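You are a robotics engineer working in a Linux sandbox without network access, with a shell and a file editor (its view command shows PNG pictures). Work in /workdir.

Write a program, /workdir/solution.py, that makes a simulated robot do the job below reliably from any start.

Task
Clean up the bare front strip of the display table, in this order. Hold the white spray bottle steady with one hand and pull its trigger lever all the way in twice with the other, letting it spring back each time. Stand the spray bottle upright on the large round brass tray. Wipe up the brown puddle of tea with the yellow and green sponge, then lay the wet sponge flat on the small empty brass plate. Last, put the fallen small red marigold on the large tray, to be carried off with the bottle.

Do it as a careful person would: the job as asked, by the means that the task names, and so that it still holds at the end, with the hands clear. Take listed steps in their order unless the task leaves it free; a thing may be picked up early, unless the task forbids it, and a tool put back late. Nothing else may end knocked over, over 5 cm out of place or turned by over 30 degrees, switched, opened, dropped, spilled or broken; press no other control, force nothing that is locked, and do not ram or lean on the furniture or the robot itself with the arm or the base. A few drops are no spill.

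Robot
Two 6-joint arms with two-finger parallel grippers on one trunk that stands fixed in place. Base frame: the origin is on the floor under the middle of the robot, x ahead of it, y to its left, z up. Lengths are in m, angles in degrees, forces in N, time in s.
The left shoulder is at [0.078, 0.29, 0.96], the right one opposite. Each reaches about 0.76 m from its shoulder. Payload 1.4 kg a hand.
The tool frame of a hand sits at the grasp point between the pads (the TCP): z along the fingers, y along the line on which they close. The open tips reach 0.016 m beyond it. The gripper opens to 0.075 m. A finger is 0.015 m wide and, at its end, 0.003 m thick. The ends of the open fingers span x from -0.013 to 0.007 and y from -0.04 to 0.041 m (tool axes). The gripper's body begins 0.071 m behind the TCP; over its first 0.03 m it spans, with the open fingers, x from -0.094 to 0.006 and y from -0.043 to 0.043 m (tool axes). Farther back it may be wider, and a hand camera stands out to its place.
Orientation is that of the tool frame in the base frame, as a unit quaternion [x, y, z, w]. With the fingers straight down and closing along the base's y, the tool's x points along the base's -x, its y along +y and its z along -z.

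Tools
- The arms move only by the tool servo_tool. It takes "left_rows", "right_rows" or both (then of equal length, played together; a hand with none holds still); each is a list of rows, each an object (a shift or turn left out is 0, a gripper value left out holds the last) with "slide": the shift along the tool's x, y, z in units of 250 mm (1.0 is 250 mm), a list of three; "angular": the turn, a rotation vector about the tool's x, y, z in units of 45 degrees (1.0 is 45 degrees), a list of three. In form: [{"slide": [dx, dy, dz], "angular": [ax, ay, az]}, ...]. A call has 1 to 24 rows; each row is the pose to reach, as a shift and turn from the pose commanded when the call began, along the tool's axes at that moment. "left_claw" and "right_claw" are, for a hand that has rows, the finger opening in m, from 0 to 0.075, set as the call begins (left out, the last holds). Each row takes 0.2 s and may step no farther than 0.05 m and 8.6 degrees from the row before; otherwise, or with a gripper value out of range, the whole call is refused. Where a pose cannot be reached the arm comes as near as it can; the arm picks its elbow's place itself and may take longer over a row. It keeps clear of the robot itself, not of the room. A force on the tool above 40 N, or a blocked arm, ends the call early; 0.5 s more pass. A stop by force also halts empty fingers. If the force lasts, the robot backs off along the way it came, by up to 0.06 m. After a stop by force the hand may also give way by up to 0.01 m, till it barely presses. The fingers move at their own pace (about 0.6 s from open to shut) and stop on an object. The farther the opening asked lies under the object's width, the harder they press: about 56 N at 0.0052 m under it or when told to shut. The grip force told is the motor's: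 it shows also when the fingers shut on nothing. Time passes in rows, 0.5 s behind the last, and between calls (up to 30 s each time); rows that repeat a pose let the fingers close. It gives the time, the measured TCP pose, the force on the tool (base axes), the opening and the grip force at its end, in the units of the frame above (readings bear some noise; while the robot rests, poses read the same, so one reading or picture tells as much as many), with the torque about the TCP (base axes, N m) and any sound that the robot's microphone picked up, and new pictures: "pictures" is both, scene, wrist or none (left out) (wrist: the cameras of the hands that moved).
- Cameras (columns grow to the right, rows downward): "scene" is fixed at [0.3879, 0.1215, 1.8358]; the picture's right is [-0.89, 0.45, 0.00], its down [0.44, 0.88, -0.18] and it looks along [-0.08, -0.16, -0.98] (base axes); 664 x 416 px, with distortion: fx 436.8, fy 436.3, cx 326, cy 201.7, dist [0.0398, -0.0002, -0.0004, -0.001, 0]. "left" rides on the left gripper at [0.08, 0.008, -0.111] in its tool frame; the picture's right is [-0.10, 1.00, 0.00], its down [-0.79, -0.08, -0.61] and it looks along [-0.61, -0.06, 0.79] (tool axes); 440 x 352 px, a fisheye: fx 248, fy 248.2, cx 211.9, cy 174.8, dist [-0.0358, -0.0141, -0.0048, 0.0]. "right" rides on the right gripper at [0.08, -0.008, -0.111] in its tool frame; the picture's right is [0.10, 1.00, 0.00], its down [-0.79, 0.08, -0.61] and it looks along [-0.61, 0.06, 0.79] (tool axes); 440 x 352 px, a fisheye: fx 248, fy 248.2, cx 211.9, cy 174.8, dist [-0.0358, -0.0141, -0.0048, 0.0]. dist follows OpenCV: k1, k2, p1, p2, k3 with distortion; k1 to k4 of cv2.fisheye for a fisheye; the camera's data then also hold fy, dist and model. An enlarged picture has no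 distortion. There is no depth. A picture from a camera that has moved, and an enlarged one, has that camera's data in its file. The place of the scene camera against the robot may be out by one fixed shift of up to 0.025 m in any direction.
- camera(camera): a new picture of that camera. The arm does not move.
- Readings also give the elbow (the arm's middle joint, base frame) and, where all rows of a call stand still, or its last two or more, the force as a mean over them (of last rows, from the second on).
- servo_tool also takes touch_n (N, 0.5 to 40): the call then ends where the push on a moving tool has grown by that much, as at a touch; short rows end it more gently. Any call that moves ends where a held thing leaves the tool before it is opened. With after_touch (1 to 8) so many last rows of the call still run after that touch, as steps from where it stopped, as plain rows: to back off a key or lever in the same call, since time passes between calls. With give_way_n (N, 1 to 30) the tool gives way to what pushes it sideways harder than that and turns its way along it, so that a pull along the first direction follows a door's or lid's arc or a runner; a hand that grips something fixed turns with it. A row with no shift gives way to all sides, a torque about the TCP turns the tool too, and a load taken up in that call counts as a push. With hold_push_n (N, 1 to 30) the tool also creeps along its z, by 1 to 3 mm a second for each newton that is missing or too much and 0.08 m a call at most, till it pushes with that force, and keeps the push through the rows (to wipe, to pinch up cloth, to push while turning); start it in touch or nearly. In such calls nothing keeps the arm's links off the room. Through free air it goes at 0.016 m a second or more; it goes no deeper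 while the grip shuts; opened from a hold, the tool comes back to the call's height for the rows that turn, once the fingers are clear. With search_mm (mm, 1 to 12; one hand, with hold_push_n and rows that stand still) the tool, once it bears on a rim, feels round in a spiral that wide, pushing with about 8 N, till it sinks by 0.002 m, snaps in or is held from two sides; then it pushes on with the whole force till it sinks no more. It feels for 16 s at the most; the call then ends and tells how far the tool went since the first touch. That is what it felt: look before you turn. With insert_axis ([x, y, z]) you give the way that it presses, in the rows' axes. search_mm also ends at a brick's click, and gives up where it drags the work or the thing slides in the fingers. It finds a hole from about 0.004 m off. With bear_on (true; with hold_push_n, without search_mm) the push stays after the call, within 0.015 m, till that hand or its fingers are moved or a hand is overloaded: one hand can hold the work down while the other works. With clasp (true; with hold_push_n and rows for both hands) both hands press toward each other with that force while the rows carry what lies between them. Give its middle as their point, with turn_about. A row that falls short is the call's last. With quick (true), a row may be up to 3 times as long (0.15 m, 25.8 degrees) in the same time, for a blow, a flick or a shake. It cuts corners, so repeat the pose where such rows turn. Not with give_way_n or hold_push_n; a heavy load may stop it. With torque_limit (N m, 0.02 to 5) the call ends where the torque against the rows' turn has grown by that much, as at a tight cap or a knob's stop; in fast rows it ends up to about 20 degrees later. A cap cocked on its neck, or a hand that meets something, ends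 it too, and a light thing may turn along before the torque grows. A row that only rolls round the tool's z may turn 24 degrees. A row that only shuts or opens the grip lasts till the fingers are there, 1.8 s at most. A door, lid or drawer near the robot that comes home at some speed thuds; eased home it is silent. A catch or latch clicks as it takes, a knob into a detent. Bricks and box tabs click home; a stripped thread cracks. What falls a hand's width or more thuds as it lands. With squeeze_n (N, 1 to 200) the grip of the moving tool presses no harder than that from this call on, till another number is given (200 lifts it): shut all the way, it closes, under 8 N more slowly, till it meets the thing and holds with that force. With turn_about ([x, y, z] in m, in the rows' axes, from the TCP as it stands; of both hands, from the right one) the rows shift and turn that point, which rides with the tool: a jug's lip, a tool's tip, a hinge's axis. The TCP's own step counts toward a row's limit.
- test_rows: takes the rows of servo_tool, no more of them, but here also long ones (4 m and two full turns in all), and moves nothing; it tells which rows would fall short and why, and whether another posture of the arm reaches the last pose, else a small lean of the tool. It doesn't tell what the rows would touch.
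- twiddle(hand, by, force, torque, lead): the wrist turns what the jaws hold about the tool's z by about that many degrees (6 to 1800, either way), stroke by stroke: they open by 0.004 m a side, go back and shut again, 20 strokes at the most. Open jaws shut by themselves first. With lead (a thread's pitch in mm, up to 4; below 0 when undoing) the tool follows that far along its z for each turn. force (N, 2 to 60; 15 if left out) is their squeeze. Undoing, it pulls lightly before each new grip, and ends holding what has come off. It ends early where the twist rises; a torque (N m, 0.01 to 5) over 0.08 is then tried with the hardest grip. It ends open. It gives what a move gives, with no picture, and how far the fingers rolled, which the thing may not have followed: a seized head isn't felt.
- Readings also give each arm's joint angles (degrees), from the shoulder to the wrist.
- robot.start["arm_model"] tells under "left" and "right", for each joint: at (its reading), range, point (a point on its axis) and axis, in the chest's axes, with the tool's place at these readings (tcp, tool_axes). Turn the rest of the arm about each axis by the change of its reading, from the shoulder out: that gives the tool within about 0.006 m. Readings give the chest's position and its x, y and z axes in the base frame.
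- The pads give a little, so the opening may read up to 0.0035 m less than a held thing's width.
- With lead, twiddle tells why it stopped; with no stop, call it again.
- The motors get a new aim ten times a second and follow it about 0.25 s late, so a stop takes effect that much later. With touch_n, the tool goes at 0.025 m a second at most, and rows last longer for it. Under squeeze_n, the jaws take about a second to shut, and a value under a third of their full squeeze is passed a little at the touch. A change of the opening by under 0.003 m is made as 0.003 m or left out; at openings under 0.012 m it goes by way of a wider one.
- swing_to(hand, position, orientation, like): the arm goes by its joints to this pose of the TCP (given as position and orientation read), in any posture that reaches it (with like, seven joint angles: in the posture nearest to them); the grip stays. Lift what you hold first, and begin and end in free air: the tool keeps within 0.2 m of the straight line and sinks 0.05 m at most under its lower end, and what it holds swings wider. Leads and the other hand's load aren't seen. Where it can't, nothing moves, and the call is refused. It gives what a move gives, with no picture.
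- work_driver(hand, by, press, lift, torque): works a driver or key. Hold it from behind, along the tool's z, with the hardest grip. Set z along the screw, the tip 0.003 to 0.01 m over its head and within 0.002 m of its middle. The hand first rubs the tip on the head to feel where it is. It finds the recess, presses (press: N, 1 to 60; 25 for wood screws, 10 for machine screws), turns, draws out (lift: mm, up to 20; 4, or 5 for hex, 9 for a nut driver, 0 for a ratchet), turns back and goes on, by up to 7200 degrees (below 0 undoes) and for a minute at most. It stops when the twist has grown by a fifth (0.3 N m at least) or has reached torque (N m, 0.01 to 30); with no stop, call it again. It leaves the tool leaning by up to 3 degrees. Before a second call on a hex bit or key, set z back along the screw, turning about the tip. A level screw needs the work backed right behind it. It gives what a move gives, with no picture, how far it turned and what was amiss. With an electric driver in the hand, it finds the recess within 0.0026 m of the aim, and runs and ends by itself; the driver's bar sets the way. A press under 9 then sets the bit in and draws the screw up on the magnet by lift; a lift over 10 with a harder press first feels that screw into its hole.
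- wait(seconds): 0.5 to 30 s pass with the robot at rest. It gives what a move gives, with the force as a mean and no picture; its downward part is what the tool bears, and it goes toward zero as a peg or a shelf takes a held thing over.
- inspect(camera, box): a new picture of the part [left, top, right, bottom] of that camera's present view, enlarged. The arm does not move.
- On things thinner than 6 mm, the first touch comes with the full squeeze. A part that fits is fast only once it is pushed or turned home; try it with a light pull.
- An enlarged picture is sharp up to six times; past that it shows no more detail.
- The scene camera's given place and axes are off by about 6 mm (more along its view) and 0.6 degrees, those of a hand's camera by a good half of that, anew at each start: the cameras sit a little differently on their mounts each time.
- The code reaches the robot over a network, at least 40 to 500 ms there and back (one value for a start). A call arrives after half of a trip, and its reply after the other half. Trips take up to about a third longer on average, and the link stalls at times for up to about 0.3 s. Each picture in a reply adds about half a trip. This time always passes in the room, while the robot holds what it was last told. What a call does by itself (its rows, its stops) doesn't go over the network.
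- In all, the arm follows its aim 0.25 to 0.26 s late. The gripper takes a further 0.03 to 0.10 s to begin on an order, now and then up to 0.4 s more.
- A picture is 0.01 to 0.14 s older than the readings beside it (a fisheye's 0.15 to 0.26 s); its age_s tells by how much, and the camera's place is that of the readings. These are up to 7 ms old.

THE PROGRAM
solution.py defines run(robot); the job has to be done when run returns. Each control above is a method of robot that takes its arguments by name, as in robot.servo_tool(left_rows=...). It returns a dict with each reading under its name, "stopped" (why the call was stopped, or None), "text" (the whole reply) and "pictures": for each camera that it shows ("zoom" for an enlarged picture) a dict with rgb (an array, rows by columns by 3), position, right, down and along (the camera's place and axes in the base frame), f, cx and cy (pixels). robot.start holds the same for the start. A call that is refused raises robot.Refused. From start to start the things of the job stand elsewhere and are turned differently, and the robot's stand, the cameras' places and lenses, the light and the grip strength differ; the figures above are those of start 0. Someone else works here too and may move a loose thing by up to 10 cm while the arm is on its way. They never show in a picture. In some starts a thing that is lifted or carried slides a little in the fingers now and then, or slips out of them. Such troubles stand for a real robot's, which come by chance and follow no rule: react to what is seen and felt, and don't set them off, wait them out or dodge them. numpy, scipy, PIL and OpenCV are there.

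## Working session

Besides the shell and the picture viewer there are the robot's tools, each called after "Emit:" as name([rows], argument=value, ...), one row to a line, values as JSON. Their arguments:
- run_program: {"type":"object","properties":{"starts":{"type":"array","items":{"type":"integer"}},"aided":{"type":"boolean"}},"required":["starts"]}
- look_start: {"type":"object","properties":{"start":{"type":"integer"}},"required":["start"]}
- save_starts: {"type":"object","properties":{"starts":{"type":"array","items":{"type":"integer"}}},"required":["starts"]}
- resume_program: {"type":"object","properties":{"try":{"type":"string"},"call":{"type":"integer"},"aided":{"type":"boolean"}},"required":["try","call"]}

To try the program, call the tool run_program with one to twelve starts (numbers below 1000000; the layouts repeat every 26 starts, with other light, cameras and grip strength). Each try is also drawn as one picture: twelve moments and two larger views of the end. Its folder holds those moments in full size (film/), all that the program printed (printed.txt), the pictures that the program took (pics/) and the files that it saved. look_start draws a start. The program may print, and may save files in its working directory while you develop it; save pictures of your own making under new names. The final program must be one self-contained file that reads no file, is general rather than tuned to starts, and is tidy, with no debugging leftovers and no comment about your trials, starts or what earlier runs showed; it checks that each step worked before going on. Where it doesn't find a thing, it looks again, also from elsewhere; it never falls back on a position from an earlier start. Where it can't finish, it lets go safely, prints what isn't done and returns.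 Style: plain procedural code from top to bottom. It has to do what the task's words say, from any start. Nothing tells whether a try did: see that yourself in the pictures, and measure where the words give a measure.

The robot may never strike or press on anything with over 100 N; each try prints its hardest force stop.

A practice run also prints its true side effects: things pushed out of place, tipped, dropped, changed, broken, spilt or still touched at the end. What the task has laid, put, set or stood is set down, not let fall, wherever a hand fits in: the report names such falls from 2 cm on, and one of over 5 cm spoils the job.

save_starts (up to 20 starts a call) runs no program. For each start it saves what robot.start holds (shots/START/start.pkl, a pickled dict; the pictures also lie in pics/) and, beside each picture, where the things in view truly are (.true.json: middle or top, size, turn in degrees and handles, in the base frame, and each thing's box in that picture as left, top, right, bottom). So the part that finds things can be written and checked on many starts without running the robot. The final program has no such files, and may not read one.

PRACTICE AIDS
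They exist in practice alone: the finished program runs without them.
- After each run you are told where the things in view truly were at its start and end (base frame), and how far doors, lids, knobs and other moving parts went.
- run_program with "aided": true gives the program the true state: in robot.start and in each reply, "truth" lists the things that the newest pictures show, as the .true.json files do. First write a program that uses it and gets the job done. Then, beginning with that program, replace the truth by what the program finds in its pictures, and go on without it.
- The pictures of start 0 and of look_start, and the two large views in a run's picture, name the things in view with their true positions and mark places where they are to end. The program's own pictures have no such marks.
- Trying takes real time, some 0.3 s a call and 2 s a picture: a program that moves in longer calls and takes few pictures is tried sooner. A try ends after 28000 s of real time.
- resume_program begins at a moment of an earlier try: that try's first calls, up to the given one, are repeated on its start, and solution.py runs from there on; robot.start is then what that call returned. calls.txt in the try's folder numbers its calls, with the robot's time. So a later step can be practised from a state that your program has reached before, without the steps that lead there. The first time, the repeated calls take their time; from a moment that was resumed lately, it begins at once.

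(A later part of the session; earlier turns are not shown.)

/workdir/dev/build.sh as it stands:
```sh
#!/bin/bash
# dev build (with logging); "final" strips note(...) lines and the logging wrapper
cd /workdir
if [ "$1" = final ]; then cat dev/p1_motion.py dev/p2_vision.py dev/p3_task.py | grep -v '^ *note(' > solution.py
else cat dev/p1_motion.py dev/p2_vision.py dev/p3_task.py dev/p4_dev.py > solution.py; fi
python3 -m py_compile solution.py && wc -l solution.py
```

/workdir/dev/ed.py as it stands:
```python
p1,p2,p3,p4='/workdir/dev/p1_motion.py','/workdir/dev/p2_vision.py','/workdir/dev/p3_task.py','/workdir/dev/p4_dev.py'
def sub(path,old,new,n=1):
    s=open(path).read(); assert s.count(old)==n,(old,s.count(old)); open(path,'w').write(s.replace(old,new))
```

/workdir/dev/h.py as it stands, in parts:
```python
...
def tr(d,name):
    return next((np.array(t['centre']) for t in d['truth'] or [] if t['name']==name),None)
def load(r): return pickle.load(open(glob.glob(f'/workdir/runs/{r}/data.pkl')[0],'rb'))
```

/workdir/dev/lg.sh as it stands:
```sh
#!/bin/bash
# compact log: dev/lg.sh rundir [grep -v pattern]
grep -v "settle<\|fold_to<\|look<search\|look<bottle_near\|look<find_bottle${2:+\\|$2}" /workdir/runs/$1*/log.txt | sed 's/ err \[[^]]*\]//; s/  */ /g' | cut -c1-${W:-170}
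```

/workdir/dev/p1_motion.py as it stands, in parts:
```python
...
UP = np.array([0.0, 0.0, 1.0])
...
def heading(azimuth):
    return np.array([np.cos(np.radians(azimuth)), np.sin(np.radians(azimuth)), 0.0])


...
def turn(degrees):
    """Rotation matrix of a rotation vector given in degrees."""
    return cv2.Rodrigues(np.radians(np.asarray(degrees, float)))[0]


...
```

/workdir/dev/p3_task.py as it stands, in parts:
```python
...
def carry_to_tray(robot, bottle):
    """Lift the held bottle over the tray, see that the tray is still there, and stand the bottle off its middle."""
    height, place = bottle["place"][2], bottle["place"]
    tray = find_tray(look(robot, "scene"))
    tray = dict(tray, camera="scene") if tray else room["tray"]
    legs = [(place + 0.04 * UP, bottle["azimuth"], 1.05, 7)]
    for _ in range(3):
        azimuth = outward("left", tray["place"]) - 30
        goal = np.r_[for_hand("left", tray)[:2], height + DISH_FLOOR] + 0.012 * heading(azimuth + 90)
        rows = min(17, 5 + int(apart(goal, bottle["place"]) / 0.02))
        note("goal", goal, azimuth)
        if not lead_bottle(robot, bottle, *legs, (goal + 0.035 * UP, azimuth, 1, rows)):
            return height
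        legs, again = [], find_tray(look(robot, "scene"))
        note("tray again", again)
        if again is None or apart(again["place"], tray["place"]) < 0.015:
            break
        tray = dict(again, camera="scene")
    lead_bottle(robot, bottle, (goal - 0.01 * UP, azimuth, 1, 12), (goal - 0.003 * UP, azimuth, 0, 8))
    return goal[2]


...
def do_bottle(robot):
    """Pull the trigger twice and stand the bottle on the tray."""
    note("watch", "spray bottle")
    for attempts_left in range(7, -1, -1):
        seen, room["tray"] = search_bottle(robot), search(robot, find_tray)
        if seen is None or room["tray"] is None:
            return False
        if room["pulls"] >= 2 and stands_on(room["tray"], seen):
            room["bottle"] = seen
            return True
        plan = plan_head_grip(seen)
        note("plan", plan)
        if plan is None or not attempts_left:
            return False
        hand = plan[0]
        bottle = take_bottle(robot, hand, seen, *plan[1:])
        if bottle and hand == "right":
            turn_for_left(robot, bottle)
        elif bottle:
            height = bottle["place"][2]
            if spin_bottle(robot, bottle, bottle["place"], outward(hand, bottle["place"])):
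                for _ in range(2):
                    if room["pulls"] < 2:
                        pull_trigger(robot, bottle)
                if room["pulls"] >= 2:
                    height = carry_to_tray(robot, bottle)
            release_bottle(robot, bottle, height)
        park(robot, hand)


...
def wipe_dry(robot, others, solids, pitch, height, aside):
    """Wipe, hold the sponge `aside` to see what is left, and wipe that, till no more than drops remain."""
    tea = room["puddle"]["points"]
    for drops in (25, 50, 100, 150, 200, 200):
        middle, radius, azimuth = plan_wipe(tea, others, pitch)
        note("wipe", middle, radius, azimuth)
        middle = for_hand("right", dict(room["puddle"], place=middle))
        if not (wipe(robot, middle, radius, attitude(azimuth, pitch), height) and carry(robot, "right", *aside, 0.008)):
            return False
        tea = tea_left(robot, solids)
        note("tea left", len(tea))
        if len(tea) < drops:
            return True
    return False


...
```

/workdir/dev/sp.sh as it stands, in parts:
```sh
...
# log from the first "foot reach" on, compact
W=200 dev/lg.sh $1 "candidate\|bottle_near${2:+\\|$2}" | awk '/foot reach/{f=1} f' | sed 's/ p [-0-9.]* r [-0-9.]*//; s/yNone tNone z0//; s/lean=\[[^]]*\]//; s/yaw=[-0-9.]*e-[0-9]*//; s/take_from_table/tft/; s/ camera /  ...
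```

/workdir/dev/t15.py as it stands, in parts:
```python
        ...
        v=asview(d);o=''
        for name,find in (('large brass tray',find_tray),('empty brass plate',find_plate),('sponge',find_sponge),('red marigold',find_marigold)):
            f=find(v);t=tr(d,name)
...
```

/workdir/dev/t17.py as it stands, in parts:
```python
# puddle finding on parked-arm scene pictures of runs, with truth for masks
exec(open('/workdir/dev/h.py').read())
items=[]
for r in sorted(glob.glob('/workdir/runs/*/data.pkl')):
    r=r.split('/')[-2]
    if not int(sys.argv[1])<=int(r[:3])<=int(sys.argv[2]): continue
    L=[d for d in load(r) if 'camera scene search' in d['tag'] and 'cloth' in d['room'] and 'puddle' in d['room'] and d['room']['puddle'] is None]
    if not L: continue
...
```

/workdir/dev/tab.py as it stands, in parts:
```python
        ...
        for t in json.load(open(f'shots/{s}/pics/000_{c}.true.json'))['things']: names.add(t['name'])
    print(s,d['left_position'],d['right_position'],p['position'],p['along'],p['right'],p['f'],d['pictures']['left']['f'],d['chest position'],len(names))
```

```bash
cd /workdir && cat > dev/t18.py <<'EOF'
# bottle placement: error of final foot vs aim, in hand axes (ahead, left); lean while hanging from trigger pivot
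exec(open('/workdir/dev/h.py').read())
for r in sorted(glob.glob('/workdir/runs/*/data.pkl')):
    r=r.split('/')[-2]
    if int(r[:3])<int(sys.argv[1]): continue
    D=load(r);log=open(f'/workdir/runs/{r}/log.txt').read()
    m=re.findall(r'# goal \[.*\] (\S+)',log)
    if not m: continue
    az=float(m[-1]);R=turn(UP*az)
    tray=[tr(d,'large brass tray') for d in D if tr(d,'large brass tray') is not None][-1]
    ks=[k for k,d in enumerate(D) if 'camera scene carry_to_tray' in d['tag']]
    out=''
    for k in range(ks[-1]-1,ks[-1]+6):
        d=D[k]
        if 'camera scene' not in d['tag'] or k==ks[-1]: continue
        T={t['name']:t for t in d['truth'] or []}
        if 'spray bottle' not in T: continue
        b=T['spray bottle'];c=np.array(b['centre']);e=(c-tray)@R
        n=d['now'];tcp=(np.array(n['left_position'])-tray)@R
        out+=f" | {d['tag'].split()[-1][:4]} c{np.int32(np.round(e[:2]*1000))} t{b['tilt']}"+(f" tcp{np.int32(tcp[:2]*1000)}" if n['left_finger_gap']<.05 else '')
        if n['left_finger_gap']>.05: break
    print(r,f'{az:.0f}',out.replace('[ ','[').replace('  ',' '))
EOF
python3 dev/t18.py 16
```

```text
016_start14 -47  | lead c[11 24] t1 tcp[12 28] | lead c[8 21] t1 tcp[8 24] | sear c[9 19] t0
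016_start18 -44  | lead c[0 20] t0 tcp[3 24] | lead c[2 24] t0 tcp[4 27] | sear c[1 25] t0
017_start104 -41  | lead c[-2 23] t1 tcp[-3 23] | lead c[-2 25] t1 tcp[-4 22] | sear c[1 25] t0
017_start105 -18  | lead c[3 10] t3 tcp[14 14] | lead c[7 13] t3 tcp[15 15] | sear c[14 12] t0
017_start106 -35  | lead c[-3 27] t1 tcp[-1 29] | lead c[-5 25] t1 tcp[-3 26] | sear c[-3 24] t0
017_start14 -47  | lead c[78 -17] t3 tcp[108 -14] | lead c[76 -19] t3 tcp[105 -18] | sear c[83 -19] t0
018_start106 -35  | lead c[-7 20] t1 tcp[-3 24] | lead c[-9 17] t1 tcp[-6 20] | sear c[-9 16] t0
018_start107 -29  | lead c[-7 8] t2 tcp[21 9] | lead c[-10  5] t2 tcp[17 5] | sear c[-5 5] t0
018_start108 -38  | lead c[-18 10] t0 tcp[-14 14] | lead c[-16 11] t1 tcp[-14 13] | sear c[-14 12] t0
018_start109 -21  | lead c[-28 23] t0 tcp[-19 22] | lead c[-27 25] t0 tcp[-18 23] | sear c[-26 25] t0
018_start110 -29  | lead c[-3 10] t2 tcp[-5 8] | lead c[3 12] t1 tcp[-4 8] | sear c[2 15] t0
018_start14 -47  | lead c[ 3 -17] t2 tcp[37 -14] | lead c[ 0 -19] t2 tcp[33 -18] | sear c[ 3 -20] t0
021_start106 -35  | lead c[-4 12] t1 tcp[-1 15] | lead c[-7 10] t0 tcp[-3 11] | sear c[-6 10] t0
021_start109 -21  | lead c[-17 18] t1 tcp[-10 18] | lead c[-16 19] t1 tcp[-9 19] | sear c[-14 19] t0
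021_start111 -23  | lead c[3 24] t6 tcp[14 25] | lead c[10 29] t7 tcp[17 26] | rele c[18 30] t4 tcp[33 30] | sear c[27 32] t0
021_start112 -35  | lead c[-6 35] t2 tcp[10 37] | lead c[-7 33] t1 tcp[9 37] | sear c[-5 34] t0
021_start113 -31  | lead c[-7 23] t1 tcp[-5 23] | lead c[-5 22] t1 tcp[-6 21] | sear c[-6 26] t0
021_start14 -47  | lead c[ 5 -13] t2 tcp[35 -11] | lead c[ 3 -15] t2 tcp[33 -14] | sear c[ 9 -17] t0
```

```bash
cd /workdir && python3 - <<'EOF'
exec(open('/workdir/dev/ed.py').read())
sub(p3,'for drops in (25, 50, 100, 150, 200, 200):','for drops in (12, 40, 80, 140, 200, 200):')
sub(p3,'+ 0.012 * heading(azimuth + 90)','+ 0.009 * heading(azimuth + 90)')
EOF
dev/build.sh; cat > dev/ok.py <<'EOF'
# one line per run: events and end geometry from the log and the last truth
exec(open('/workdir/dev/h.py').read())
for r in sorted(glob.glob(f'/workdir/runs/{sys.argv[1]}_*/log.txt')):
    r=r.split('/')[-2];log=open(f'/workdir/runs/{r}/log.txt').read()
    f=lambda p:re.findall(p,log)
    print(r[4:],'plans',len(f('# plan ')),'clicks',len(f('click')),'foot',[x[:5] for x in f(r'foot reach (\S+)')],'tea',f(r'tea left (\d+)'),
          'grips',len(f('grip<take_from_table')),'stops',[x[:60] for x in f(r'STOP stopped (.*)')],'heard',set(f(r'heard: (\w+)'))-{'click'},'fallback',len(f(r'# search \S+ (?:left|right)')),'none',len(f(r'None\n')))
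EOF
```

```text
1327 solution.py
```

Emit:
run_program(starts=[114,115,116,117,118,119,120,121], aided=true)

```text
start 114: the program ran to its end; ended at 198 s after 163 calls; force stops 0; side effects: none; picture: runs/022_start114/film.png
truly, at the start (base frame, m): spray bottle middle [0.545, -0.089, 0.885], turned -102.0 degrees; spray bottle trigger middle [0.552, -0.053, 0.975], turned to -0.0 degrees (shut 0.0, open 20.0); large brass tray middle [0.441, 0.253, 0.76], turned -80.0 degrees; sponge middle [0.409, -0.141, 0.766]; empty brass plate middle [0.376, -0.321, 0.758], turned -46.0 degrees; red marigold middle [0.507, 0.014, 0.762], turned 130.0 degrees
truly, at the end (base frame, m): spray bottle middle [0.441, 0.259, 0.889], turned -38.0 degrees; spray bottle trigger middle [0.412, 0.281, 0.979], turned to -0.0 degrees (shut 0.0, open 20.0); large brass tray middle [0.441, 0.253, 0.76], turned -80.0 degrees; sponge middle [0.378, -0.321, 0.77]; empty brass plate middle [0.376, -0.321, 0.758], turned -46.0 degrees; red marigold middle [0.388, 0.191, 0.766], turned -148.0 degrees
truly, parts that move: spray bottle trigger turns from 0 (shut) to 20 (open) degrees: -0 at the start, -0 to 20 on the way, -0 at the end; blue-frocked doll rider turns from -70 (shut) to 70 (open) degrees: -0 at the start, -0 to -0 on the way, -0 at the end; rose-frocked doll rider turns from -70 (shut) to 70 (open) degrees: -0 at the start, -0 to -0 on the way, -0 at the end; umbrella ride canopy turns from 0 (shut) to 360 (open) degrees: -0 at the start, -0 to -0 on the way, -0 at the end; black-hatted doll rider turns from -70 (shut) to 70 (open) degrees: 0 at the start, 0 to 0 on the way, 0 at the end; floral-frocked doll rider turns from -70 (shut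) to 70 (open) degrees: -0 at the start, -0 to -0 on the way, -0 at the end; canopy tassel turns from -60 (shut) to 60 (open) degrees: 0 at the start, 0 to 0 on the way, 0 at the end; canopy tassel turns from -60 (shut) to 60 (open) degrees: 0 at the start, 0 to 0 on the way, 0 at the end
The whole job is done.

start 115: the program ran to its end; ended at 310 s after 257 calls; force stops 0; side effects: mister tipped; puja tray was pushed out of place; picture: runs/022_start115/film.png
truly, at the start (base frame, m): spray bottle middle [0.583, -0.057, 0.885], turned -178.0 degrees; spray bottle trigger middle [0.62, -0.055, 0.975], turned to -0.0 degrees (shut 0.0, open 20.0); large brass tray middle [0.494, 0.349, 0.76], turned -172.0 degrees; sponge middle [0.455, -0.109, 0.766]; empty brass plate middle [0.478, -0.334, 0.758], turned 114.0 degrees; red marigold middle [0.537, 0.125, 0.762], turned 38.0 degrees
truly, at the end (base frame, m): spray bottle middle [0.582, 0.56, 0.798], turned 152.0 degrees; spray bottle trigger middle [0.657, 0.621, 0.808], turned to -0.0 degrees (shut 0.0, open 20.0); large brass tray middle [0.531, 0.445, 0.76], turned -168.0 degrees; sponge middle [0.48, -0.334, 0.77]; empty brass plate middle [0.478, -0.334, 0.758], turned 114.0 degrees; red marigold middle [0.517, 0.397, 0.766], turned 41.0 degrees
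truly, parts that move: spray bottle trigger turns from 0 (shut) to 20 (open) degrees: -0 at the start, -0 to 20 on the way, -0 at the end; rose-frocked doll rider turns from -70 (shut) to 70 (open) degrees: -0 at the start, -0 to -0 on the way, -0 at the end; blue-frocked doll rider turns from -70 (shut) to 70 (open) degrees: -0 at the start, -0 to -0 on the way, -0 at the end; canopy tassel turns from -60 (shut) to 60 (open) degrees: 0 at the start, 0 to 0 on the way, 0 at the end; canopy tassel turns from -60 (shut) to 60 (open) degrees: 0 at the start, 0 to 0 on the way, 0 at the end; swing switch turns from 0 (shut) to 24 (open) degrees: -0 at the start, -0 to -0 on the way, -0 at the end; canopy tassel turns from -60 (shut) to 60 (open) degrees: 0 at the start, 0 to 0 on the way, 0 at the end; umbrella ride canopy turns from 0 (shut) to 360 (open) degrees: -0 at the start, -0 to -0 on the way, -0 at the end
Not done: putting the marigold on the tray

start 116: the program ran to its end; ended at 342 s after 222 calls; force stops 0; side effects: none; picture: runs/022_start116/film.png
truly, at the start (base frame, m): spray bottle middle [0.481, -0.093, 0.885], turned -176.0 degrees; spray bottle trigger middle [0.518, -0.091, 0.975], turned to -0.0 degrees (shut 0.0, open 20.0); large brass tray middle [0.433, 0.261, 0.76], turned 146.0 degrees; sponge middle [0.353, -0.135, 0.766]; empty brass plate middle [0.447, -0.311, 0.758], turned -132.0 degrees; red marigold middle [0.499, 0.018, 0.762], turned -162.0 degrees
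truly, at the end (base frame, m): spray bottle middle [0.449, 0.283, 0.889], turned 143.0 degrees; large brass tray middle [0.433, 0.261, 0.76], turned 146.0 degrees; sponge middle [0.451, -0.312, 0.77]; empty brass plate middle [0.447, -0.311, 0.758], turned -132.0 degrees; red marigold middle [0.414, 0.186, 0.766], turned -81.0 degrees
truly, parts that move: spray bottle trigger turns from 0 (shut) to 20 (open) degrees: -0 at the start, -0 to 20 on the way, -0 at the end; canopy tassel turns from -60 (shut) to 60 (open) degrees: 0 at the start, 0 to 0 on the way, 0 at the end; canopy tassel turns from -60 (shut) to 60 (open) degrees: 0 at the start, 0 to 0 on the way, 0 at the end; rose-frocked doll rider turns from -70 (shut) to 70 (open) degrees: -0 at the start, -0 to -0 on the way, -0 at the end; swing switch turns from 0 (shut) to 24 (open) degrees: -0 at the start, -0 to -0 on the way, -0 at the end; blue-frocked doll rider turns from -70 (shut) to 70 (open) degrees: -0 at the start, -0 to -0 on the way, -0 at the end; canopy tassel turns from -60 (shut) to 60 (open) degrees: 0 at the start, 0 to 0 on the way, 0 at the end; blonde doll's right arm turns from 0 (shut) to 130 (open) degrees: 61.5 at the start, 61.5 to 61.5 on the way, 61.5 at the end
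The whole job is done.

start 117: the program ran to its end; ended at 213 s after 165 calls; force stops 0; side effects: none; picture: runs/022_start117/film.png
truly, at the start (base frame, m): spray bottle middle [0.491, -0.118, 0.885], turned 100.0 degrees; spray bottle trigger middle [0.498, -0.154, 0.975], turned to -0.0 degrees (shut 0.0, open 20.0); large brass tray middle [0.44, 0.307, 0.76], turned 150.0 degrees; sponge middle [0.343, -0.12, 0.766]; empty brass plate middle [0.384, -0.275, 0.758], turned 85.0 degrees; red marigold middle [0.547, -0.017, 0.762], turned -142.0 degrees; clay dancer figurine middle [0.641, 0.337, 0.823], turned 2.0 degrees
truly, at the end (base frame, m): spray bottle middle [0.465, 0.307, 0.889], turned 151.0 degrees; spray bottle trigger middle [0.497, 0.289, 0.979], turned to -0.0 degrees (shut 0.0, open 20.0); large brass tray middle [0.44, 0.307, 0.76], turned 150.0 degrees; sponge middle [0.39, -0.274, 0.77]; empty brass plate middle [0.384, -0.275, 0.758], turned 85.0 degrees; red marigold middle [0.411, 0.232, 0.766], turned -49.0 degrees
truly, parts that move: spray bottle trigger turns from 0 (shut) to 20 (open) degrees: -0 at the start, -0 to 20 on the way, -0 at the end; rose-frocked doll rider turns from -70 (shut) to 70 (open) degrees: -0 at the start, -0 to -0 on the way, -0 at the end; blue-frocked doll rider turns from -70 (shut) to 70 (open) degrees: -0 at the start, -0 to -0 on the way, -0 at the end; umbrella ride canopy turns from 0 (shut) to 360 (open) degrees: -0 at the start, -0 to -0 on the way, -0 at the end; canopy tassel turns from -60 (shut) to 60 (open) degrees: 0 at the start, 0 to 0 on the way, 0 at the end; canopy tassel turns from -60 (shut) to 60 (open) degrees: 0 at the start, 0 to 0 on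 the way, 0 at the end; swing switch turns from 0 (shut) to 24 (open) degrees: -0 at the start, -0 to -0 on the way, -0 at the end; umbrella switch turns from 0 (shut) to 24 (open) degrees: -0 at the start, -0 to -0 on the way, -0 at the end
The whole job is done.

start 118: the program ran to its end; ended at 286 s after 214 calls; force stops 1, the hardest at 40 N; side effects: none; picture: runs/022_start118/film.png
truly, at the start (base frame, m): spray bottle middle [0.527, -0.079, 0.885], turned 78.0 degrees; spray bottle trigger middle [0.52, -0.114, 0.975], turned to -0.0 degrees (shut 0.0, open 20.0); large brass tray middle [0.433, 0.204, 0.76], turned 90.0 degrees; sponge middle [0.405, -0.093, 0.766]; empty brass plate middle [0.441, -0.314, 0.758], turned 148.0 degrees; red marigold middle [0.485, 0.038, 0.762], turned -52.0 degrees; small potted plant middle [0.638, -0.214, 0.825], turned -90.0 degrees; yellow sari doll middle [0.657, 0.001, 0.841], turned 90.0 degrees; clay dancer figurine middle [0.641, 0.337, 0.823], turned 2.0 degrees
truly, at the end (base frame, m): spray bottle middle [0.437, 0.19, 0.889], turned 137.0 degrees; spray bottle trigger middle [0.464, 0.165, 0.979], turned to -0.0 degrees (shut 0.0, open 20.0); large brass tray middle [0.433, 0.204, 0.76], turned 90.0 degrees; sponge middle [0.446, -0.315, 0.77]; empty brass plate middle [0.441, -0.314, 0.758], turned 148.0 degrees; red marigold middle [0.384, 0.134, 0.766], turned -56.0 degrees
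truly, parts that move: spray bottle trigger turns from 0 (shut) to 20 (open) degrees: -0 at the start, -0 to 20 on the way, -0 at the end; blue-frocked doll rider turns from -70 (shut) to 70 (open) degrees: -0 at the start, -0 to -0 on the way, -0 at the end; rose-frocked doll rider turns from -70 (shut) to 70 (open) degrees: -0 at the start, -0 to -0 on the way, -0 at the end; umbrella ride canopy turns from 0 (shut) to 360 (open) degrees: -0 at the start, -0 to -0 on the way, -0 at the end; black-hatted doll rider turns from -70 (shut) to 70 (open) degrees: 0 at the start, 0 to 0 on the way, 0 at the end; floral-frocked doll rider turns from -70 (shut) to 70 (open) degrees: -0 at the start, -0 to -0 on the way, -0 at the end; canopy tassel turns from -60 (shut) to 60 (open) degrees: 0 at the start, 0 to 0 on the way, 0 at the end; canopy tassel turns from -60 (shut) to 60 (open) degrees: 0 at the start, 0 to 0 on the way, 0 at the end
The whole job is done.

start 119: the program ran to its end; ended at 183 s after 159 calls; force stops 0; side effects: none; picture: runs/022_start119/film.png
truly, at the start (base frame, m): spray bottle middle [0.481, -0.067, 0.885], turned 163.0 degrees; spray bottle trigger middle [0.516, -0.078, 0.975], turned to -0.0 degrees (shut 0.0, open 20.0); large brass tray middle [0.404, 0.353, 0.76], turned 74.0 degrees; sponge middle [0.355, -0.055, 0.766]; empty brass plate middle [0.469, -0.267, 0.758], turned -22.0 degrees; red marigold middle [0.538, 0.06, 0.762], turned 41.0 degrees; yellow sari doll middle [0.662, 0.051, 0.841], turned 90.0 degrees; carousel switch middle [0.674, -0.429, 0.802], turned to -0.0 degrees (shut 0.0, open 24.0); umbrella switch middle [0.674, -0.382, 0.802], turned to -0.0 degrees (shut 0.0, open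 24.0); lights switch middle [0.675, -0.476, 0.802], turned to 24.0 degrees (shut 0.0, open 24.0)
truly, at the end (base frame, m): spray bottle middle [0.415, 0.352, 0.889], turned 160.0 degrees; spray bottle trigger middle [0.45, 0.34, 0.979], turned to -0.0 degrees (shut 0.0, open 20.0); large brass tray middle [0.404, 0.353, 0.76], turned 74.0 degrees; sponge middle [0.47, -0.268, 0.77]; empty brass plate middle [0.469, -0.267, 0.758], turned -22.0 degrees; red marigold middle [0.374, 0.274, 0.766], turned 137.0 degrees
truly, parts that move: spray bottle trigger turns from 0 (shut) to 20 (open) degrees: -0 at the start, -0 to 20 on the way, -0 at the end; carousel switch turns from 0 (shut) to 24 (open) degrees: -0 at the start, -0 to -0 on the way, -0 at the end; umbrella switch turns from 0 (shut) to 24 (open) degrees: -0 at the start, -0 to -0 on the way, -0 at the end; lights switch turns from 0 (shut) to 24 (open) degrees: 24 at the start, 24 to 24 on the way, 24 at the end; swing switch turns from 0 (shut) to 24 (open) degrees: -0 at the start, -0 to -0 on the way, -0 at the end; canopy tassel turns from -60 (shut) to 60 (open) degrees: 0 at the start, 0 to 0 on the way, 0 at the end; canopy tassel turns from -60 (shut) to 60 (open) degrees: 0 at the start, 0 to 0 on the way, 0 at the end; canopy tassel turns from -60 (shut) to 60 (open) degrees: 0 at the start, 0 to 0 on the way, 0 at the end
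The whole job is done.

start 120: the program ran to its end; ended at 188 s after 159 calls; force stops 0; side effects: none; picture: runs/022_start120/film.png
truly, at the start (base frame, m): spray bottle middle [0.556, -0.072, 0.885], turned -64.0 degrees; spray bottle trigger middle [0.54, -0.039, 0.975], turned to -0.0 degrees (shut 0.0, open 20.0); large brass tray middle [0.484, 0.291, 0.76], turned -79.0 degrees; sponge middle [0.438, -0.114, 0.766]; empty brass plate middle [0.453, -0.252, 0.758], turned 176.0 degrees; red marigold middle [0.574, 0.05, 0.762], turned -124.0 degrees
truly, at the end (base frame, m): spray bottle middle [0.483, 0.308, 0.889], turned -30.0 degrees; spray bottle trigger middle [0.451, 0.326, 0.979], turned to -0.0 degrees (shut 0.0, open 20.0); large brass tray middle [0.484, 0.291, 0.76], turned -79.0 degrees; sponge middle [0.455, -0.252, 0.77]; empty brass plate middle [0.453, -0.252, 0.758], turned 176.0 degrees; red marigold middle [0.459, 0.215, 0.766], turned -37.0 degrees
truly, parts that move: spray bottle trigger turns from 0 (shut) to 20 (open) degrees: -0 at the start, -0 to 20 on the way, -0 at the end; blue-frocked doll rider turns from -70 (shut) to 70 (open) degrees: -0 at the start, -0 to -0 on the way, -0 at the end; rose-frocked doll rider turns from -70 (shut) to 70 (open) degrees: -0 at the start, -0 to -0 on the way, -0 at the end; umbrella ride canopy turns from 0 (shut) to 360 (open) degrees: -0 at the start, -0 to -0 on the way, -0 at the end; canopy tassel turns from -60 (shut) to 60 (open) degrees: 0 at the start, 0 to 0 on the way, 0 at the end; swing switch turns from 0 (shut) to 24 (open) degrees: -0 at the start, -0 to -0 on the way, -0 at the end; blonde doll's right arm turns from 0 (shut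) to 130 (open) degrees: 61.5 at the start, 61.5 to 61.5 on the way, 61.5 at the end; umbrella switch turns from 0 (shut) to 24 (open) degrees: -0 at the start, -0 to -0 on the way, -0 at the end
The whole job is done.

start 121: the program ran to its end; ended at 202 s after 164 calls; force stops 0; side effects: none; picture: runs/022_start121/film.png
truly, at the start (base frame, m): spray bottle middle [0.529, -0.022, 0.885], turned -5.0 degrees; spray bottle trigger middle [0.492, -0.019, 0.975], turned to -0.0 degrees (shut 0.0, open 20.0); large brass tray middle [0.393, 0.281, 0.76], turned -8.0 degrees; sponge middle [0.349, -0.099, 0.766]; empty brass plate middle [0.441, -0.254, 0.758], turned -170.0 degrees; red marigold middle [0.479, 0.06, 0.762], turned -166.0 degrees; yellow sari doll middle [0.66, 0.001, 0.841], turned 90.0 degrees
truly, at the end (base frame, m): spray bottle middle [0.396, 0.3, 0.889], turned -31.0 degrees; spray bottle trigger middle [0.364, 0.319, 0.979], turned to -0.0 degrees (shut 0.0, open 20.0); large brass tray middle [0.393, 0.281, 0.76], turned -8.0 degrees; sponge middle [0.441, -0.256, 0.77]; empty brass plate middle [0.441, -0.254, 0.758], turned -170.0 degrees; red marigold middle [0.366, 0.2, 0.766], turned -73.0 degrees
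truly, parts that move: spray bottle trigger turns from 0 (shut) to 20 (open) degrees: -0 at the start, -0 to 20 on the way, -0 at the end; canopy tassel turns from -60 (shut) to 60 (open) degrees: 0 at the start, 0 to 0 on the way, 0 at the end; rose-frocked doll rider turns from -70 (shut) to 70 (open) degrees: -0 at the start, -0 to -0 on the way, -0 at the end; blue-frocked doll rider turns from -70 (shut) to 70 (open) degrees: -0 at the start, -0 to -0 on the way, -0 at the end; canopy tassel turns from -60 (shut) to 60 (open) degrees: 0 at the start, 0 to 0 on the way, 0 at the end; canopy tassel turns from -60 (shut) to 60 (open) degrees: 0 at the start, 0 to 0 on the way, 0 at the end; umbrella ride canopy turns from 0 (shut) to 360 (open) degrees: -0 at the start, -0 to -0 on the way, -0 at the end; canopy tassel turns from -60 (shut) to 60 (open) degrees: -0 at the start, -0 to -0 on the way, -0 at the end
The whole job is done.
```

```bash
cd /workdir && python3 dev/ok.py 022
```

```text
start114 plans 1 clicks 2 foot ['0.056', '0.055'] tea ['0'] grips 2 stops [] heard set() fallback 0 none 0
start115 plans 5 clicks 2 foot ['0.069'] tea ['0'] grips 2 stops [] heard set() fallback 2 none 4
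start116 plans 2 clicks 2 foot ['0.383', '0.067', '0.067'] tea ['36', '0'] grips 2 stops ['in row 7 (left hand): the held thing left the tool; the comm'] heard set() fallback 0 none 2
start117 plans 1 clicks 2 foot ['0.080', '0.080'] tea ['0'] grips 2 stops [] heard set() fallback 0 none 0
start118 plans 1 clicks 2 foot ['0.057', '0.059'] tea ['0'] grips 3 stops ['in row 1 (left hand): the force on the tool passed its limit'] heard set() fallback 0 none 1
start119 plans 1 clicks 2 foot ['0.059', '0.059'] tea ['0'] grips 2 stops [] heard set() fallback 0 none 2
start120 plans 1 clicks 2 foot ['0.066', '0.066'] tea ['0'] grips 2 stops [] heard set() fallback 0 none 0
start121 plans 1 clicks 2 foot ['0.062', '0.061'] tea ['0'] grips 2 stops [] heard set() fallback 0 none 0
```

```bash
cd /workdir && W=190 dev/lg.sh 022_start115 "candidate\|note<wipe\|wipe<\|trail" | sed 's/yNone tNone z0//; s/take_from_table/tft/' | sed -n 1,130p
```

```text
 # search find_cloth scene {place=[0.666 0. 0.75 ]}
4 look<get_ready camera scene T:spray [0.583, -0.057, 0.885] y-178.0 t0 z0.75 trig -0.0
 # search <lambda> scene {place=[ 0.6004 -0.0645 0.969 ] yaw=1.552 lean=[-0. -0.] match=(0.8783 0.9582)}
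 # search find_tray scene {place=[0.5118 0.3492 0.77 ] yaw=2.644e-06 lean=[0. 0.] match=0.8868}
 # plan (left -4.448 25)
11 look<take_bottle camera scene T:spray [0.583, -0.057, 0.885] y-178.0 t0 z0.75 trig -0.0
 # bottle_near left {place=[ 0.57 -0.0747 1.0039] yaw=1.034 lean=[-6.2 -2.5] match=(0.8633 0.7522)}
 # bottle_near left {place=[ 0.5423 -0.0723 1.0081] yaw=3.795 lean=[ -9.3 -12. ] match=(0.7872 0.6711)}
 # search <lambda> scene {place=[ 0.6004 -0.0645 0.969 ] yaw=1.546 lean=[-0. -0.] match=(0.8774 0.9616)}
 # search find_tray scene {place=[0.5118 0.3492 0.77 ] yaw=-4.077e-06 lean=[0. 0.] match=0.8873}
 # plan (left -4.454 25)
27 look<take_bottle camera scene T:spray [0.583, -0.057, 0.885] y-178.0 t0 z0.75 trig -0.0
 # bottle_near left {place=[ 0.5686 -0.0734 1.004 ] yaw=3.407 lean=[-6.8 -2.2] match=(0.8373 0.7258)}
 # bottle_near left {place=[ 0.5434 -0.0755 1.0094] yaw=1.752 lean=[ -9.6 -12.4] match=(0.7906 0.6776)}
 # search <lambda> scene {place=[ 0.6004 -0.0645 0.969 ] yaw=1.57 lean=[-0. -0.] match=(0.8785 0.9617)}
 # search find_tray scene {place=[0.5118 0.3492 0.77 ] yaw=2.277e-06 lean=[0. 0.] match=0.886}
 # plan (left -4.43 25)
43 look<take_bottle camera scene T:spray [0.583, -0.057, 0.885] y-178.0 t0 z0.75 trig -0.0
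 # bottle_near left {place=[ 0.5689 -0.0738 1.0039] yaw=3.005 lean=[-6.5 -1.2] match=(0.8304 0.749)}
 # bottle_near left {place=[ 0.5422 -0.0733 1.0098] yaw=2.259 lean=[ -9.4 -12.9] match=(0.7839 0.6638)}
 # search <lambda> scene {place=[ 0.6004 -0.0645 0.969 ] yaw=1.561 lean=[-0. -0.] match=(0.8781 0.9617)}
 # search find_tray scene {place=[0.5118 0.3492 0.77 ] yaw=-5.156e-06 lean=[0. 0.] match=0.8877}
 # plan (left -4.439 25)
60 look<take_bottle camera scene T:spray [0.583, -0.057, 0.885] y-178.0 t0 z0.75 trig -0.0
 # bottle_near left {place=[ 0.5684 -0.0744 1.0036] yaw=2.571 lean=[-6.5 -1.7] match=(0.8467 0.7426)}
 # bottle_near left {place=[ 0.5375 -0.0732 1.0098] yaw=2.966 lean=[ -9.4 -13.3] match=(0.7767 0.6543)}
 # search <lambda> scene {place=[ 0.6004 -0.0645 0.969 ] yaw=1.551 lean=[-0. -0.] match=(0.8779 0.9614)}
 # search find_tray scene {place=[0.5118 0.3492 0.77 ] yaw=5.381e-06 lean=[0. 0.] match=0.8892}
 # plan (left -4.449 25)
77 look<take_bottle camera scene T:spray [0.583, -0.057, 0.885] y-178.0 t0 z0.75 trig -0.0
 # bottle_near left {place=[ 0.5642 -0.0724 1.0049] yaw=3.004 lean=[-6.8 -4.2] match=(0.8472 0.7251)}
 # bottle_near left {place=[ 0.5483 -0.0732 1.0091] yaw=2.966 lean=[ -9. -10.8] match=(0.7837 0.7024)}
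92 grip<take_bottle l n6 at [ 0.5572 -0.073 1.0479] sag [ 5 4 12] az -4.3 p 24.7 r -6.3 F [-2.7, 2.6, -0.3] gap 0.0238 57.7
 # shift left [-0.0512 -0.0079 0. ]
93 note<take_bottle camera scene T:spray [0.585, -0.06, 0.885] y177.0 t1 z0.75 trig -0.0
94 lead_bottle<spin_bottle l n14 at [ 0.5702 -0.0658 1.0548] sag [15 11 7] az -34.9 p 24.0 r -3.3 F [-0.8, 1.8, -0.5] gap 0.0238 56.5
95 note<lead_bottle camera scene T:spray [0.592, -0.061, 0.886] y147.0 t2 z0.749 trig -0.0
 # bottle_near right {place=[ 0.5944 -0.0522 0.9705] yaw=-30.33 lean=[ 5.6 -1.3] match=(0.8753 0.6593)}
 # bottle_near right {place=[ 0.5939 -0.0543 0.9732] yaw=-32.61 lean=[4.6 0.4] match=(0.8867 0.6006)}
 # bottle_near right {place=[ 0.5944 -0.0564 0.9729] yaw=-33.31 lean=[3.5 0.7] match=(0.862 0.5258)}
112 grip<pull_trigger r n8 at [ 0.6017 -0.0682 0.9455] sag [-3 -4 -2] az 57.1 p 0.7 r -0.7 F [0.5, -0.5, 1.7] gap 0.0525 56.3 | heard: click
113 grip<pull_trigger r n6 at [ 0.6061 -0.0719 0.9463] sag [ 2 -7 -1] az 55.7 p 0.5 r -2.0 F [0.7, -0.9, 0.4] gap 0.0745 0.1
114 look<lever_is_back camera right T:spray [0.593, -0.062, 0.886] y146.0 t2 z0.749 trig -0.0
 # lever -3.056 (0.7484 0.4248)
116 grip<pull_trigger r n8 at [ 0.6017 -0.0686 0.946 ] sag [-3 -4 -1] az 57.1 p 0.6 r -1.0 F [-1.3, -0.7, 0.7] gap 0.0525 56.5 | heard: click
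117 grip<pull_trigger r n6 at [ 0.6057 -0.0716 0.9471] sag [ 1 -7 0] az 55.9 p 0.4 r -2.3 F [0.4, -0.1, 0.2] gap 0.0745 0.1
118 look<lever_is_back camera right T:spray [0.592, -0.062, 0.886] y146.0 t2 z0.749 trig -0.0
 # lever -3.588 (0.6393 0.3495)
120 grip<let_go r n5 at [ 0.6056 -0.0715 0.947 ] sag [ 1 -7 0] az 56.0 p 0.4 r -2.3 F [1.1, -0.6, -0.1] gap 0.0745 0.0
121 let_go<pull_trigger r n5 at [ 0.5445 -0.146 0.9424] sag [ 1 -2 -5] az 56.5 p 0.8 r -1.9 F [5.3, 0.3, -2.4] gap 0.0745 0.2
123 look<carry_to_tray camera scene T:spray [0.592, -0.063, 0.886] y146.0 t2 z0.749 trig -0.0
 # goal [0.4645 0.3495 1.0134] -23.8
124 lead_bottle<carry_to_tray l n24 at [0.48 0.3531 1.0845] sag [ -4 8 -57] az -22.5 p 25.1 r -2.3 F [5.0, 0.7, -7.1] gap 0.0238 57.5
125 note<lead_bottle camera scene T:spray [0.495, 0.327, 0.922] y159.0 t5 z0.784 trig -0.0
126 look<carry_to_tray camera scene T:spray [0.495, 0.327, 0.922] y159.0 t5 z0.784 trig -0.0
 # tray again {place=[0.5133 0.3492 0.77 ] yaw=7.141e-06 lean=[0. 0.] match=0.8349}
127 lead_bottle<carry_to_tray l n20 at [0.4762 0.3528 1.0473] sag [ 4 7 -2] az -22.9 p 24.8 r -1.5 F [1.9, -1.1, -2.2] gap 0.0238 57.1
128 note<lead_bottle camera scene T:spray [0.496, 0.327, 0.89] y158.0 t4 z0.753 trig -0.0
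 # release [ 1.009 -0.672 0.0084] [0.4719 0.3605 0.7893]
129 grip<let_go l n5 at [0.4731 0.3498 1.0451] sag [ 1 3 -4] az -23.4 p 25.2 r -2.8 F [0.2, -0.4, -0.6] gap 0.0751 0.1
130 let_go<release_bottle l n6 at [0.3719 0.391 1.0525] sag [1 2 3] az -23.6 p 25.1 r -3.0 F [2.6, 3.7, 4.3] gap 0.0751 0.0
 # search <lambda> scene {place=[0.5041 0.32 0.969 ] yaw=338.4 lean=[-0. 0.] match=(0.8186 0.8698)}
 # search find_tray scene {place=[0.5118 0.3497 0.77 ] yaw=2.702e-06 lean=[0. 0.] match=0.8711}
 # foot reach 0.06975
 # search find_sponge scene {place=[ 0.4754 -0.1179 0.782 ] yaw=12.96 lean=[ 0. -0.] match=0.9203}
 # search find_plate scene {place=[ 0.4998 -0.3453 0.766 ] yaw=5.181e-06 lean=[-0. 0.] match=0.9175}
 # search find_marigold scene {place=[0.5576 0.1214 0.762 ] yaw=9.679e-07 lean=[-0. 0.] match=0.8412}
 # search <lambda> scene {place=[0.4675 0.0125 0.75 ] points=5260}
141 look<tft camera right T:spong [0.455, -0.109, 0.766] 
 # near {place=[ 0.4516 -0.1097 0.7849] yaw=12.06 lean=[1. 2.9] match=0.9744}
144 look<tft camera right T:spong [0.455, -0.109, 0.766] 
 # near {place=[ 0.4513 -0.1081 0.7845] yaw=12.3 lean=[1.3 3.2] match=0.9574}
 # shift right [-0.0241 0.0098 0. ]
149 note<tft camera right T:spong [0.455, -0.109, 0.766] 
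150 grip<tft r n10 at [ 0.452 -0.1068 0.7755] sag [ 4 -2 4] az 12.3 p 69.9 r -0.1 F [0.4, 0.0, 1.6] gap 0.0505 5.1
153 note<tft camera right T:spong [0.455, -0.107, 0.793] 
 # wipe [0.4675 0.0075 0.75 ] 0.03 52.48
166 look<tea_left camera scene T:spong [0.479, -0.335, 0.807] 
 # tea left 0
169 look<centre_on_plate camera right T:spong [0.477, -0.336, 0.799] 
 # plate near {place=[ 0.4772 -0.3341 0.7642] yaw=-1.492e-06 lean=[0.8 1.9] match=0.9487}
171 look<centre_on_plate camera right T:spong [0.479, -0.336, 0.794] 
 # plate near {place=[ 0.4771 -0.3331 0.7644] yaw=-6.703e-06 lean=[0.9 1.5] match=0.9494}
175 set_down<do_sponge r n2 at [ 0.4787 -0.3336 0.7795] sag [ 4 -3 6] az -5.7 p 69.8 r -0.1 F [-1.7, -0.2, 4.1] gap 0.0505 5.2
176 note<set_down camera scene T:spong [0.48, -0.335, 0.77] 
177 grip<let_go r n5 at [ 0.4786 -0.3336 0.7796] sag [ 3 -3 6] az -5.8 p 69.8 r 0.1 F [-0.8, 0.0, 2.9] gap 0.0751 0.1
178 let_go<set_down r n5 at [ 0.4642 -0.3318 0.854 ] sag [-1 -2 -8] az -5.8 p 71.0 r 0.0 F [-0.5, -1.0, -3.1] gap 0.0751 0.0
 # search find_sponge scene {place=[ 0.5023 -0.3511 0.782 ] yaw=-5.939 lean=[ 0. -0.] match=0.8912}
 # search find_plate scene {place=[ 0.5001 -0.3457 0.766 ] yaw=6.345e-06 lean=[-0. 0.] match=0.8621}
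 # search find_tray scene {place=[0.5118 0.3497 0.77 ] yaw=-8.887e-07 lean=[0. 0.] match=0.8632}
 # search <lambda> scene {place=[0.5041 0.32 0.969 ] yaw=338.4 lean=[-0. 0.] match=(0.8201 0.8684)}
 # search find_marigold scene {place=[0.5576 0.1214 0.762 ] yaw=-2.719e-06 lean=[-0. 0.] match=0.8401}
188 look<tft camera left T:red m [0.537, 0.125, 0.762] y38.0 t0 z0.75
 # near {place=[0.5512 0.1041 0.7852] yaw=9.542e-06 lean=[-0. 0.] match=0.8995}
190 look<tft camera scene T:red m [0.537, 0.125, 0.762] y38.0 t0 z0.75
 # shift left [-0.0064 -0.0173 0. ]
 # search find_tray scene {place=[0.5118 0.3496 0.77 ] yaw=3.04e-06 lean=[0. 0.] match=0.8622}
 # search <lambda> scene {place=[0.5041 0.32 0.969 ] yaw=338.5 lean=[-0. 0.] match=(0.818 0.8693)}
 # search find_marigold scene {place=[0.5576 0.1214 0.762 ] yaw=-1.573e-06 lean=[-0. 0.] match=0.8408}
198 look<tft camera left T:red m [0.537, 0.125, 0.762] y38.0 t0 z0.75
 # near {place=[0.5432 0.108 0.7838] yaw=4.414e-08 lean=[0. 0.] match=0.9215}
201 look<tft camera left T:red m [0.537, 0.125, 0.762] y38.0 t0 z0.75
 # near {place=[0.54 0.1099 0.7821] yaw=-1.03e-05 lean=[-0. 0.] match=0.9203}
 # shift left [-0.0176 -0.0116 0. ]
206 note<tft camera left T:red m [0.537, 0.125, 0.762] y38.0 t0 z0.75
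207 grip<tft l n10 at [0.5394 0.1093 0.7889] sag [2 2 8] az -21.7 p 49.6 r 0.0 F [-1.6, 0.2, 1.7] gap 0.0244 4.3
210 note<tft camera left T:red m [0.537, 0.124, 0.79] y41.0 t1 z0.778
 # spot ([0.026 0.0714 0. ] -20) 0.02885
213 look<carry_marigold camera left T:red m [0.459, 0.407, 0.804] y42.0 t9 z0.789
 # tray near None [0.4941 0.3381 0.77 ]
219 set_down<do_marigold l n2 at [0.5222 0.4088 0.7942] sag [ 3 5 13] az -20.4 p 49.8 r 0.3 F [-0.9, 1.0, 3.5] gap 0.0215 8.8
220 note<set_down camera scene T:red m [0.516, 0.398, 0.772] y43.0 t6 z0.758
221 grip<let_go l n5 at [0.5226 0.3998 0.7946] sag [ 3 -4 13] az -21.5 p 49.3 r -0.6 F [-2.0, -1.7, 4.9] gap 0.0551 0.0
222 let_go<set_down l n5 at [0.4978 0.4094 0.8592] sag [-3 -1 -5] az -20.5 p 50.9 r -0.9 F [3.0, 0.3, -2.9] gap 0.0554 0.0
 # search find_tray scene {place=[0.548 0.4457 0.77 ] yaw=2.555e-06 lean=[0. 0.] match=0.8957}
 # search <lambda> scene None
 # search <lambda> scene None
 # search <lambda> left None
 # search <lambda> right None
 # search find_marigold scene {place=[0.5342 0.3998 0.762 ] yaw=-4.408e-06 lean=[0. 0.] match=0.7876}
```

```bash
cd /workdir && grep -B12 -A14 STOP runs/022_start118/log.txt | sed 's/yNone tNone z0//; s/take_from_table/tft/; s/  */ /g' | cut -c1-200; echo; grep -B3 -A16 STOP runs/022_start116/log.txt | grep -v "settle<\|fold_to" | sed 's/  */ /g' | cut -c1-220
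```

```text
 # near {place=[0.5523 0.1112 0.7625] yaw=2.446e-06 lean=[-0. 0.] match=0.8676}
147 settle<<genexpr> l n2 at [0.5522 0.1116 0.8017] err [-0.1 0.3 3.2] sag [ 1 1 -4] az 54.1 p 50.1 r -0.0 F [0.4, -1.0, -0.5] gap 0.0752 0.0
148 settle<<genexpr> l n1 at [0.5524 0.1114 0.8016] err [0.1 0.2 3.1] sag [ 1 1 -1] az 54.1 p 50.1 r -0.1 F [1.8, -1.4, 0.3] gap 0.0752 0.0
149 settle<<genexpr> l n1 at [0.5545 0.1097 0.8014] err [ 2.2 -1.5 2.9] sag [ 3 -1 2] az 54.0 p 49.9 r -0.8 F [2.8, -1.9, 1.0] gap 0.0752 0.0
150 settle<<genexpr> l n2 at [0.5534 0.11 0.7925] err [ 1. -1.1 7. ] sag [ 4 -2 9] az 53.9 p 49.9 r -0.4 F [-0.7, 0.1, 1.7] gap 0.0752 0.1
151 settle<<genexpr> l n1 at [0.5534 0.1117 0.7887] err [1. 0.5 3.2] sag [ 5 -1 12] az 54.0 p 49.9 r -0.1 F [-9.7, 6.1, 2.7] gap 0.0752 0.0
152 settle<<genexpr> l n1 at [0.5533 0.1108 0.7885] err [ 0.9 -0.4 3. ] sag [ 6 -2 15] az 54.0 p 49.9 r -0.2 F [2.7, -2.6, 3.7] gap 0.0752 0.2
153 settle<<genexpr> l n2 at [0.5532 0.1105 0.787 ] err [ 0.5 -0.6 16.5] sag [ 7 -2 32] az 53.3 p 48.4 r 0.1 F [1.0, -2.9, 9.0] gap 0.0752 0.0
154 settle<<genexpr> l n2 at [0.553 0.1106 0.7856] err [ 0.1 -0.9 15.1] sag [ 8 -3 47] az 53.4 p 48.7 r 0.3 F [-7.3, 2.3, 12.6] gap 0.0752 0.0
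155 settle<<genexpr> l n2 at [0.5529 0.1099 0.7842] err [-0.1 -1.9 13.7] sag [ 8 -4 60] az 53.0 p 48.8 r 0.7 F [-8.7, 1.5, 16.8] gap 0.0752 0.0
 # shift left [0.0036 0.0019 0. ]
156 note<tft camera left T:red m [0.549, 0.108, 0.762] y-53.0 t0 z0.75
157 grip<tft l n10 at [0.5569 0.109 0.7744] err [ 4. -0.9 -9.8] sag [12 -5 50] az 53.4 p 49.2 r -0.9 F [7.1, -4.8, 1.1] gap 0.0716 0.0 STOP stopped in row 1 (left hand): the force on the tool passed i
158 settle<tft l n3 at [0.5487 0.1114 0.7913] err [ -3.6 0.2 -13.1] sag [ -4 0 -13] az 53.9 p 50.5 r 0.8 F [-4.4, 3.0, -1.3] gap 0.0716 0.0
159 settle<tft l n1 at [0.5532 0.1102 0.8081] err [ 0.6 -1. 3.8] sag [-3 -1 -9] az 54.1 p 50.4 r 0.3 F [-6.7, 4.2, -0.9] gap 0.0716 0.1
160 grip<holding l n2 at [0.5533 0.1101 0.8084] err [ 0.1 -0.1 0.3] sag [-3 -1 -9] az 54.1 p 50.4 r 0.2 F [-1.8, 0.8, -1.3] gap 0.0716 0.1
161 grip<let_go l n5 at [0.5535 0.11 0.8086] err [ 0.2 -0.1 0.2] sag [-2 -1 -9] az 54.1 p 50.4 r -0.0 F [-0.3, 0.3, -1.2] gap 0.0748 0.0
162 let_go<tft l n3 at [0.5551 0.1096 0.8594] err [ 0.6 -0.6 0.8] sag [-1 -1 -8] az 54.2 p 50.4 r -0.3 F [0.3, -0.8, -1.1] gap 0.0748 0.0
163 fold_to<park l n24 at [0.1475 0.4911 1.0707] err [-1.2 0.8 0.7] sag [-1 1 1] az 64.9 p 59.9 r -0.6 F [2.1, -2.0, 0.2] gap 0.0748 0.1
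164 look<search camera scene T:red m [0.549, 0.108, 0.762] y-53.0 t0 z0.75
 # search find_tray scene {place=[0.4308 0.2034 0.77 ] yaw=-1.147e-05 lean=[0. 0.] match=0.8765}
165 look<search camera scene T:red m [0.549, 0.108, 0.762] y-53.0 t0 z0.75
166 look<find_bottle camera scene T:red m [0.549, 0.108, 0.762] y-53.0 t0 z0.75
 # candidate {place=[0.4335 0.1973 0.969 ] yaw=317.5 lean=[-0. -0.] match=(0.8914 0.8925)}
 # search <lambda> scene {place=[0.4335 0.1973 0.969 ] yaw=317.5 lean=[-0. -0.] match=(0.8914 0.8925)}
168 look<search camera scene T:red m [0.549, 0.108, 0.762] y-53.0 t0 z0.75
 # search find_marigold scene {place=[0.5488 0.1093 0.762 ] yaw=1.003e-06 lean=[-0. -0.] match=0.7908}

53 look<carry_to_tray camera scene T:spray [0.474, -0.085, 0.886] y137.0 t1 z0.749 trig -0.0
 # goal [0.4522 0.2879 0.9753] -35.93
54 lead_bottle<carry_to_tray l n24 at [ 0.5072 -0.0953 1.1379] err [ 32.3 -375.7 43.8] sag [ 33 -376 36] az -40.7 p 10.0 r 3.9 F [-0.6, -1.2, -0.1] gap 0.0 39.0 STOP stopped in row 7 (left hand): the held thing left the 
55 note<lead_bottle camera scene T:spray [0.464, -0.067, 0.885] y137.0 t0 z0.75 trig -0.0
 # release [ -9.6657 -11.3956 -1.0061] [ 0.5518 -0.1336 0.8866]
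56 grip<let_go l n5 at [ 0.5073 -0.0952 1.1378] err [ 0.1 0.1 -0.1] sag [0 0 0] az -40.7 p 10.0 r 3.9 F [-0.3, -0.5, 0.3] gap 0.075 0.0
57 let_go<release_bottle l n6 at [ 0.4271 -0.0226 1.1404] err [3.1 0.8 2.6] sag [3 1 3] az -40.8 p 9.7 r 3.9 F [4.2, -3.1, 2.6] gap 0.075 0.0
59 look<search camera scene T:spray [0.464, -0.067, 0.885] y137.0 t0 z0.75 trig -0.0
60 look<find_bottle camera scene T:spray [0.464, -0.067, 0.885] y137.0 t0 z0.75 trig -0.0
 # candidate {place=[ 0.4647 -0.0741 0.969 ] yaw=316.7 lean=[-0. 0.] match=(0.8383 0.958)}
 # search <lambda> scene {place=[ 0.4647 -0.0741 0.969 ] yaw=316.7 lean=[-0. 0.] match=(0.8383 0.958)}
62 look<search camera scene T:spray [0.464, -0.067, 0.885] y137.0 t0 z0.75 trig -0.0
 # search find_tray scene {place=[0.4352 0.2612 0.77 ] yaw=-1.576e-05 lean=[-0. -0.] match=0.8138}
 # foot reach 0.3839
 # plan (left -43.27 25)
64 look<take_bottle camera scene T:spray [0.464, -0.067, 0.885] y137.0 t0 z0.75 trig -0.0
65 look<find_bottle camera scene T:spray [0.464, -0.067, 0.885] y137.0 t0 z0.75 trig -0.0
```

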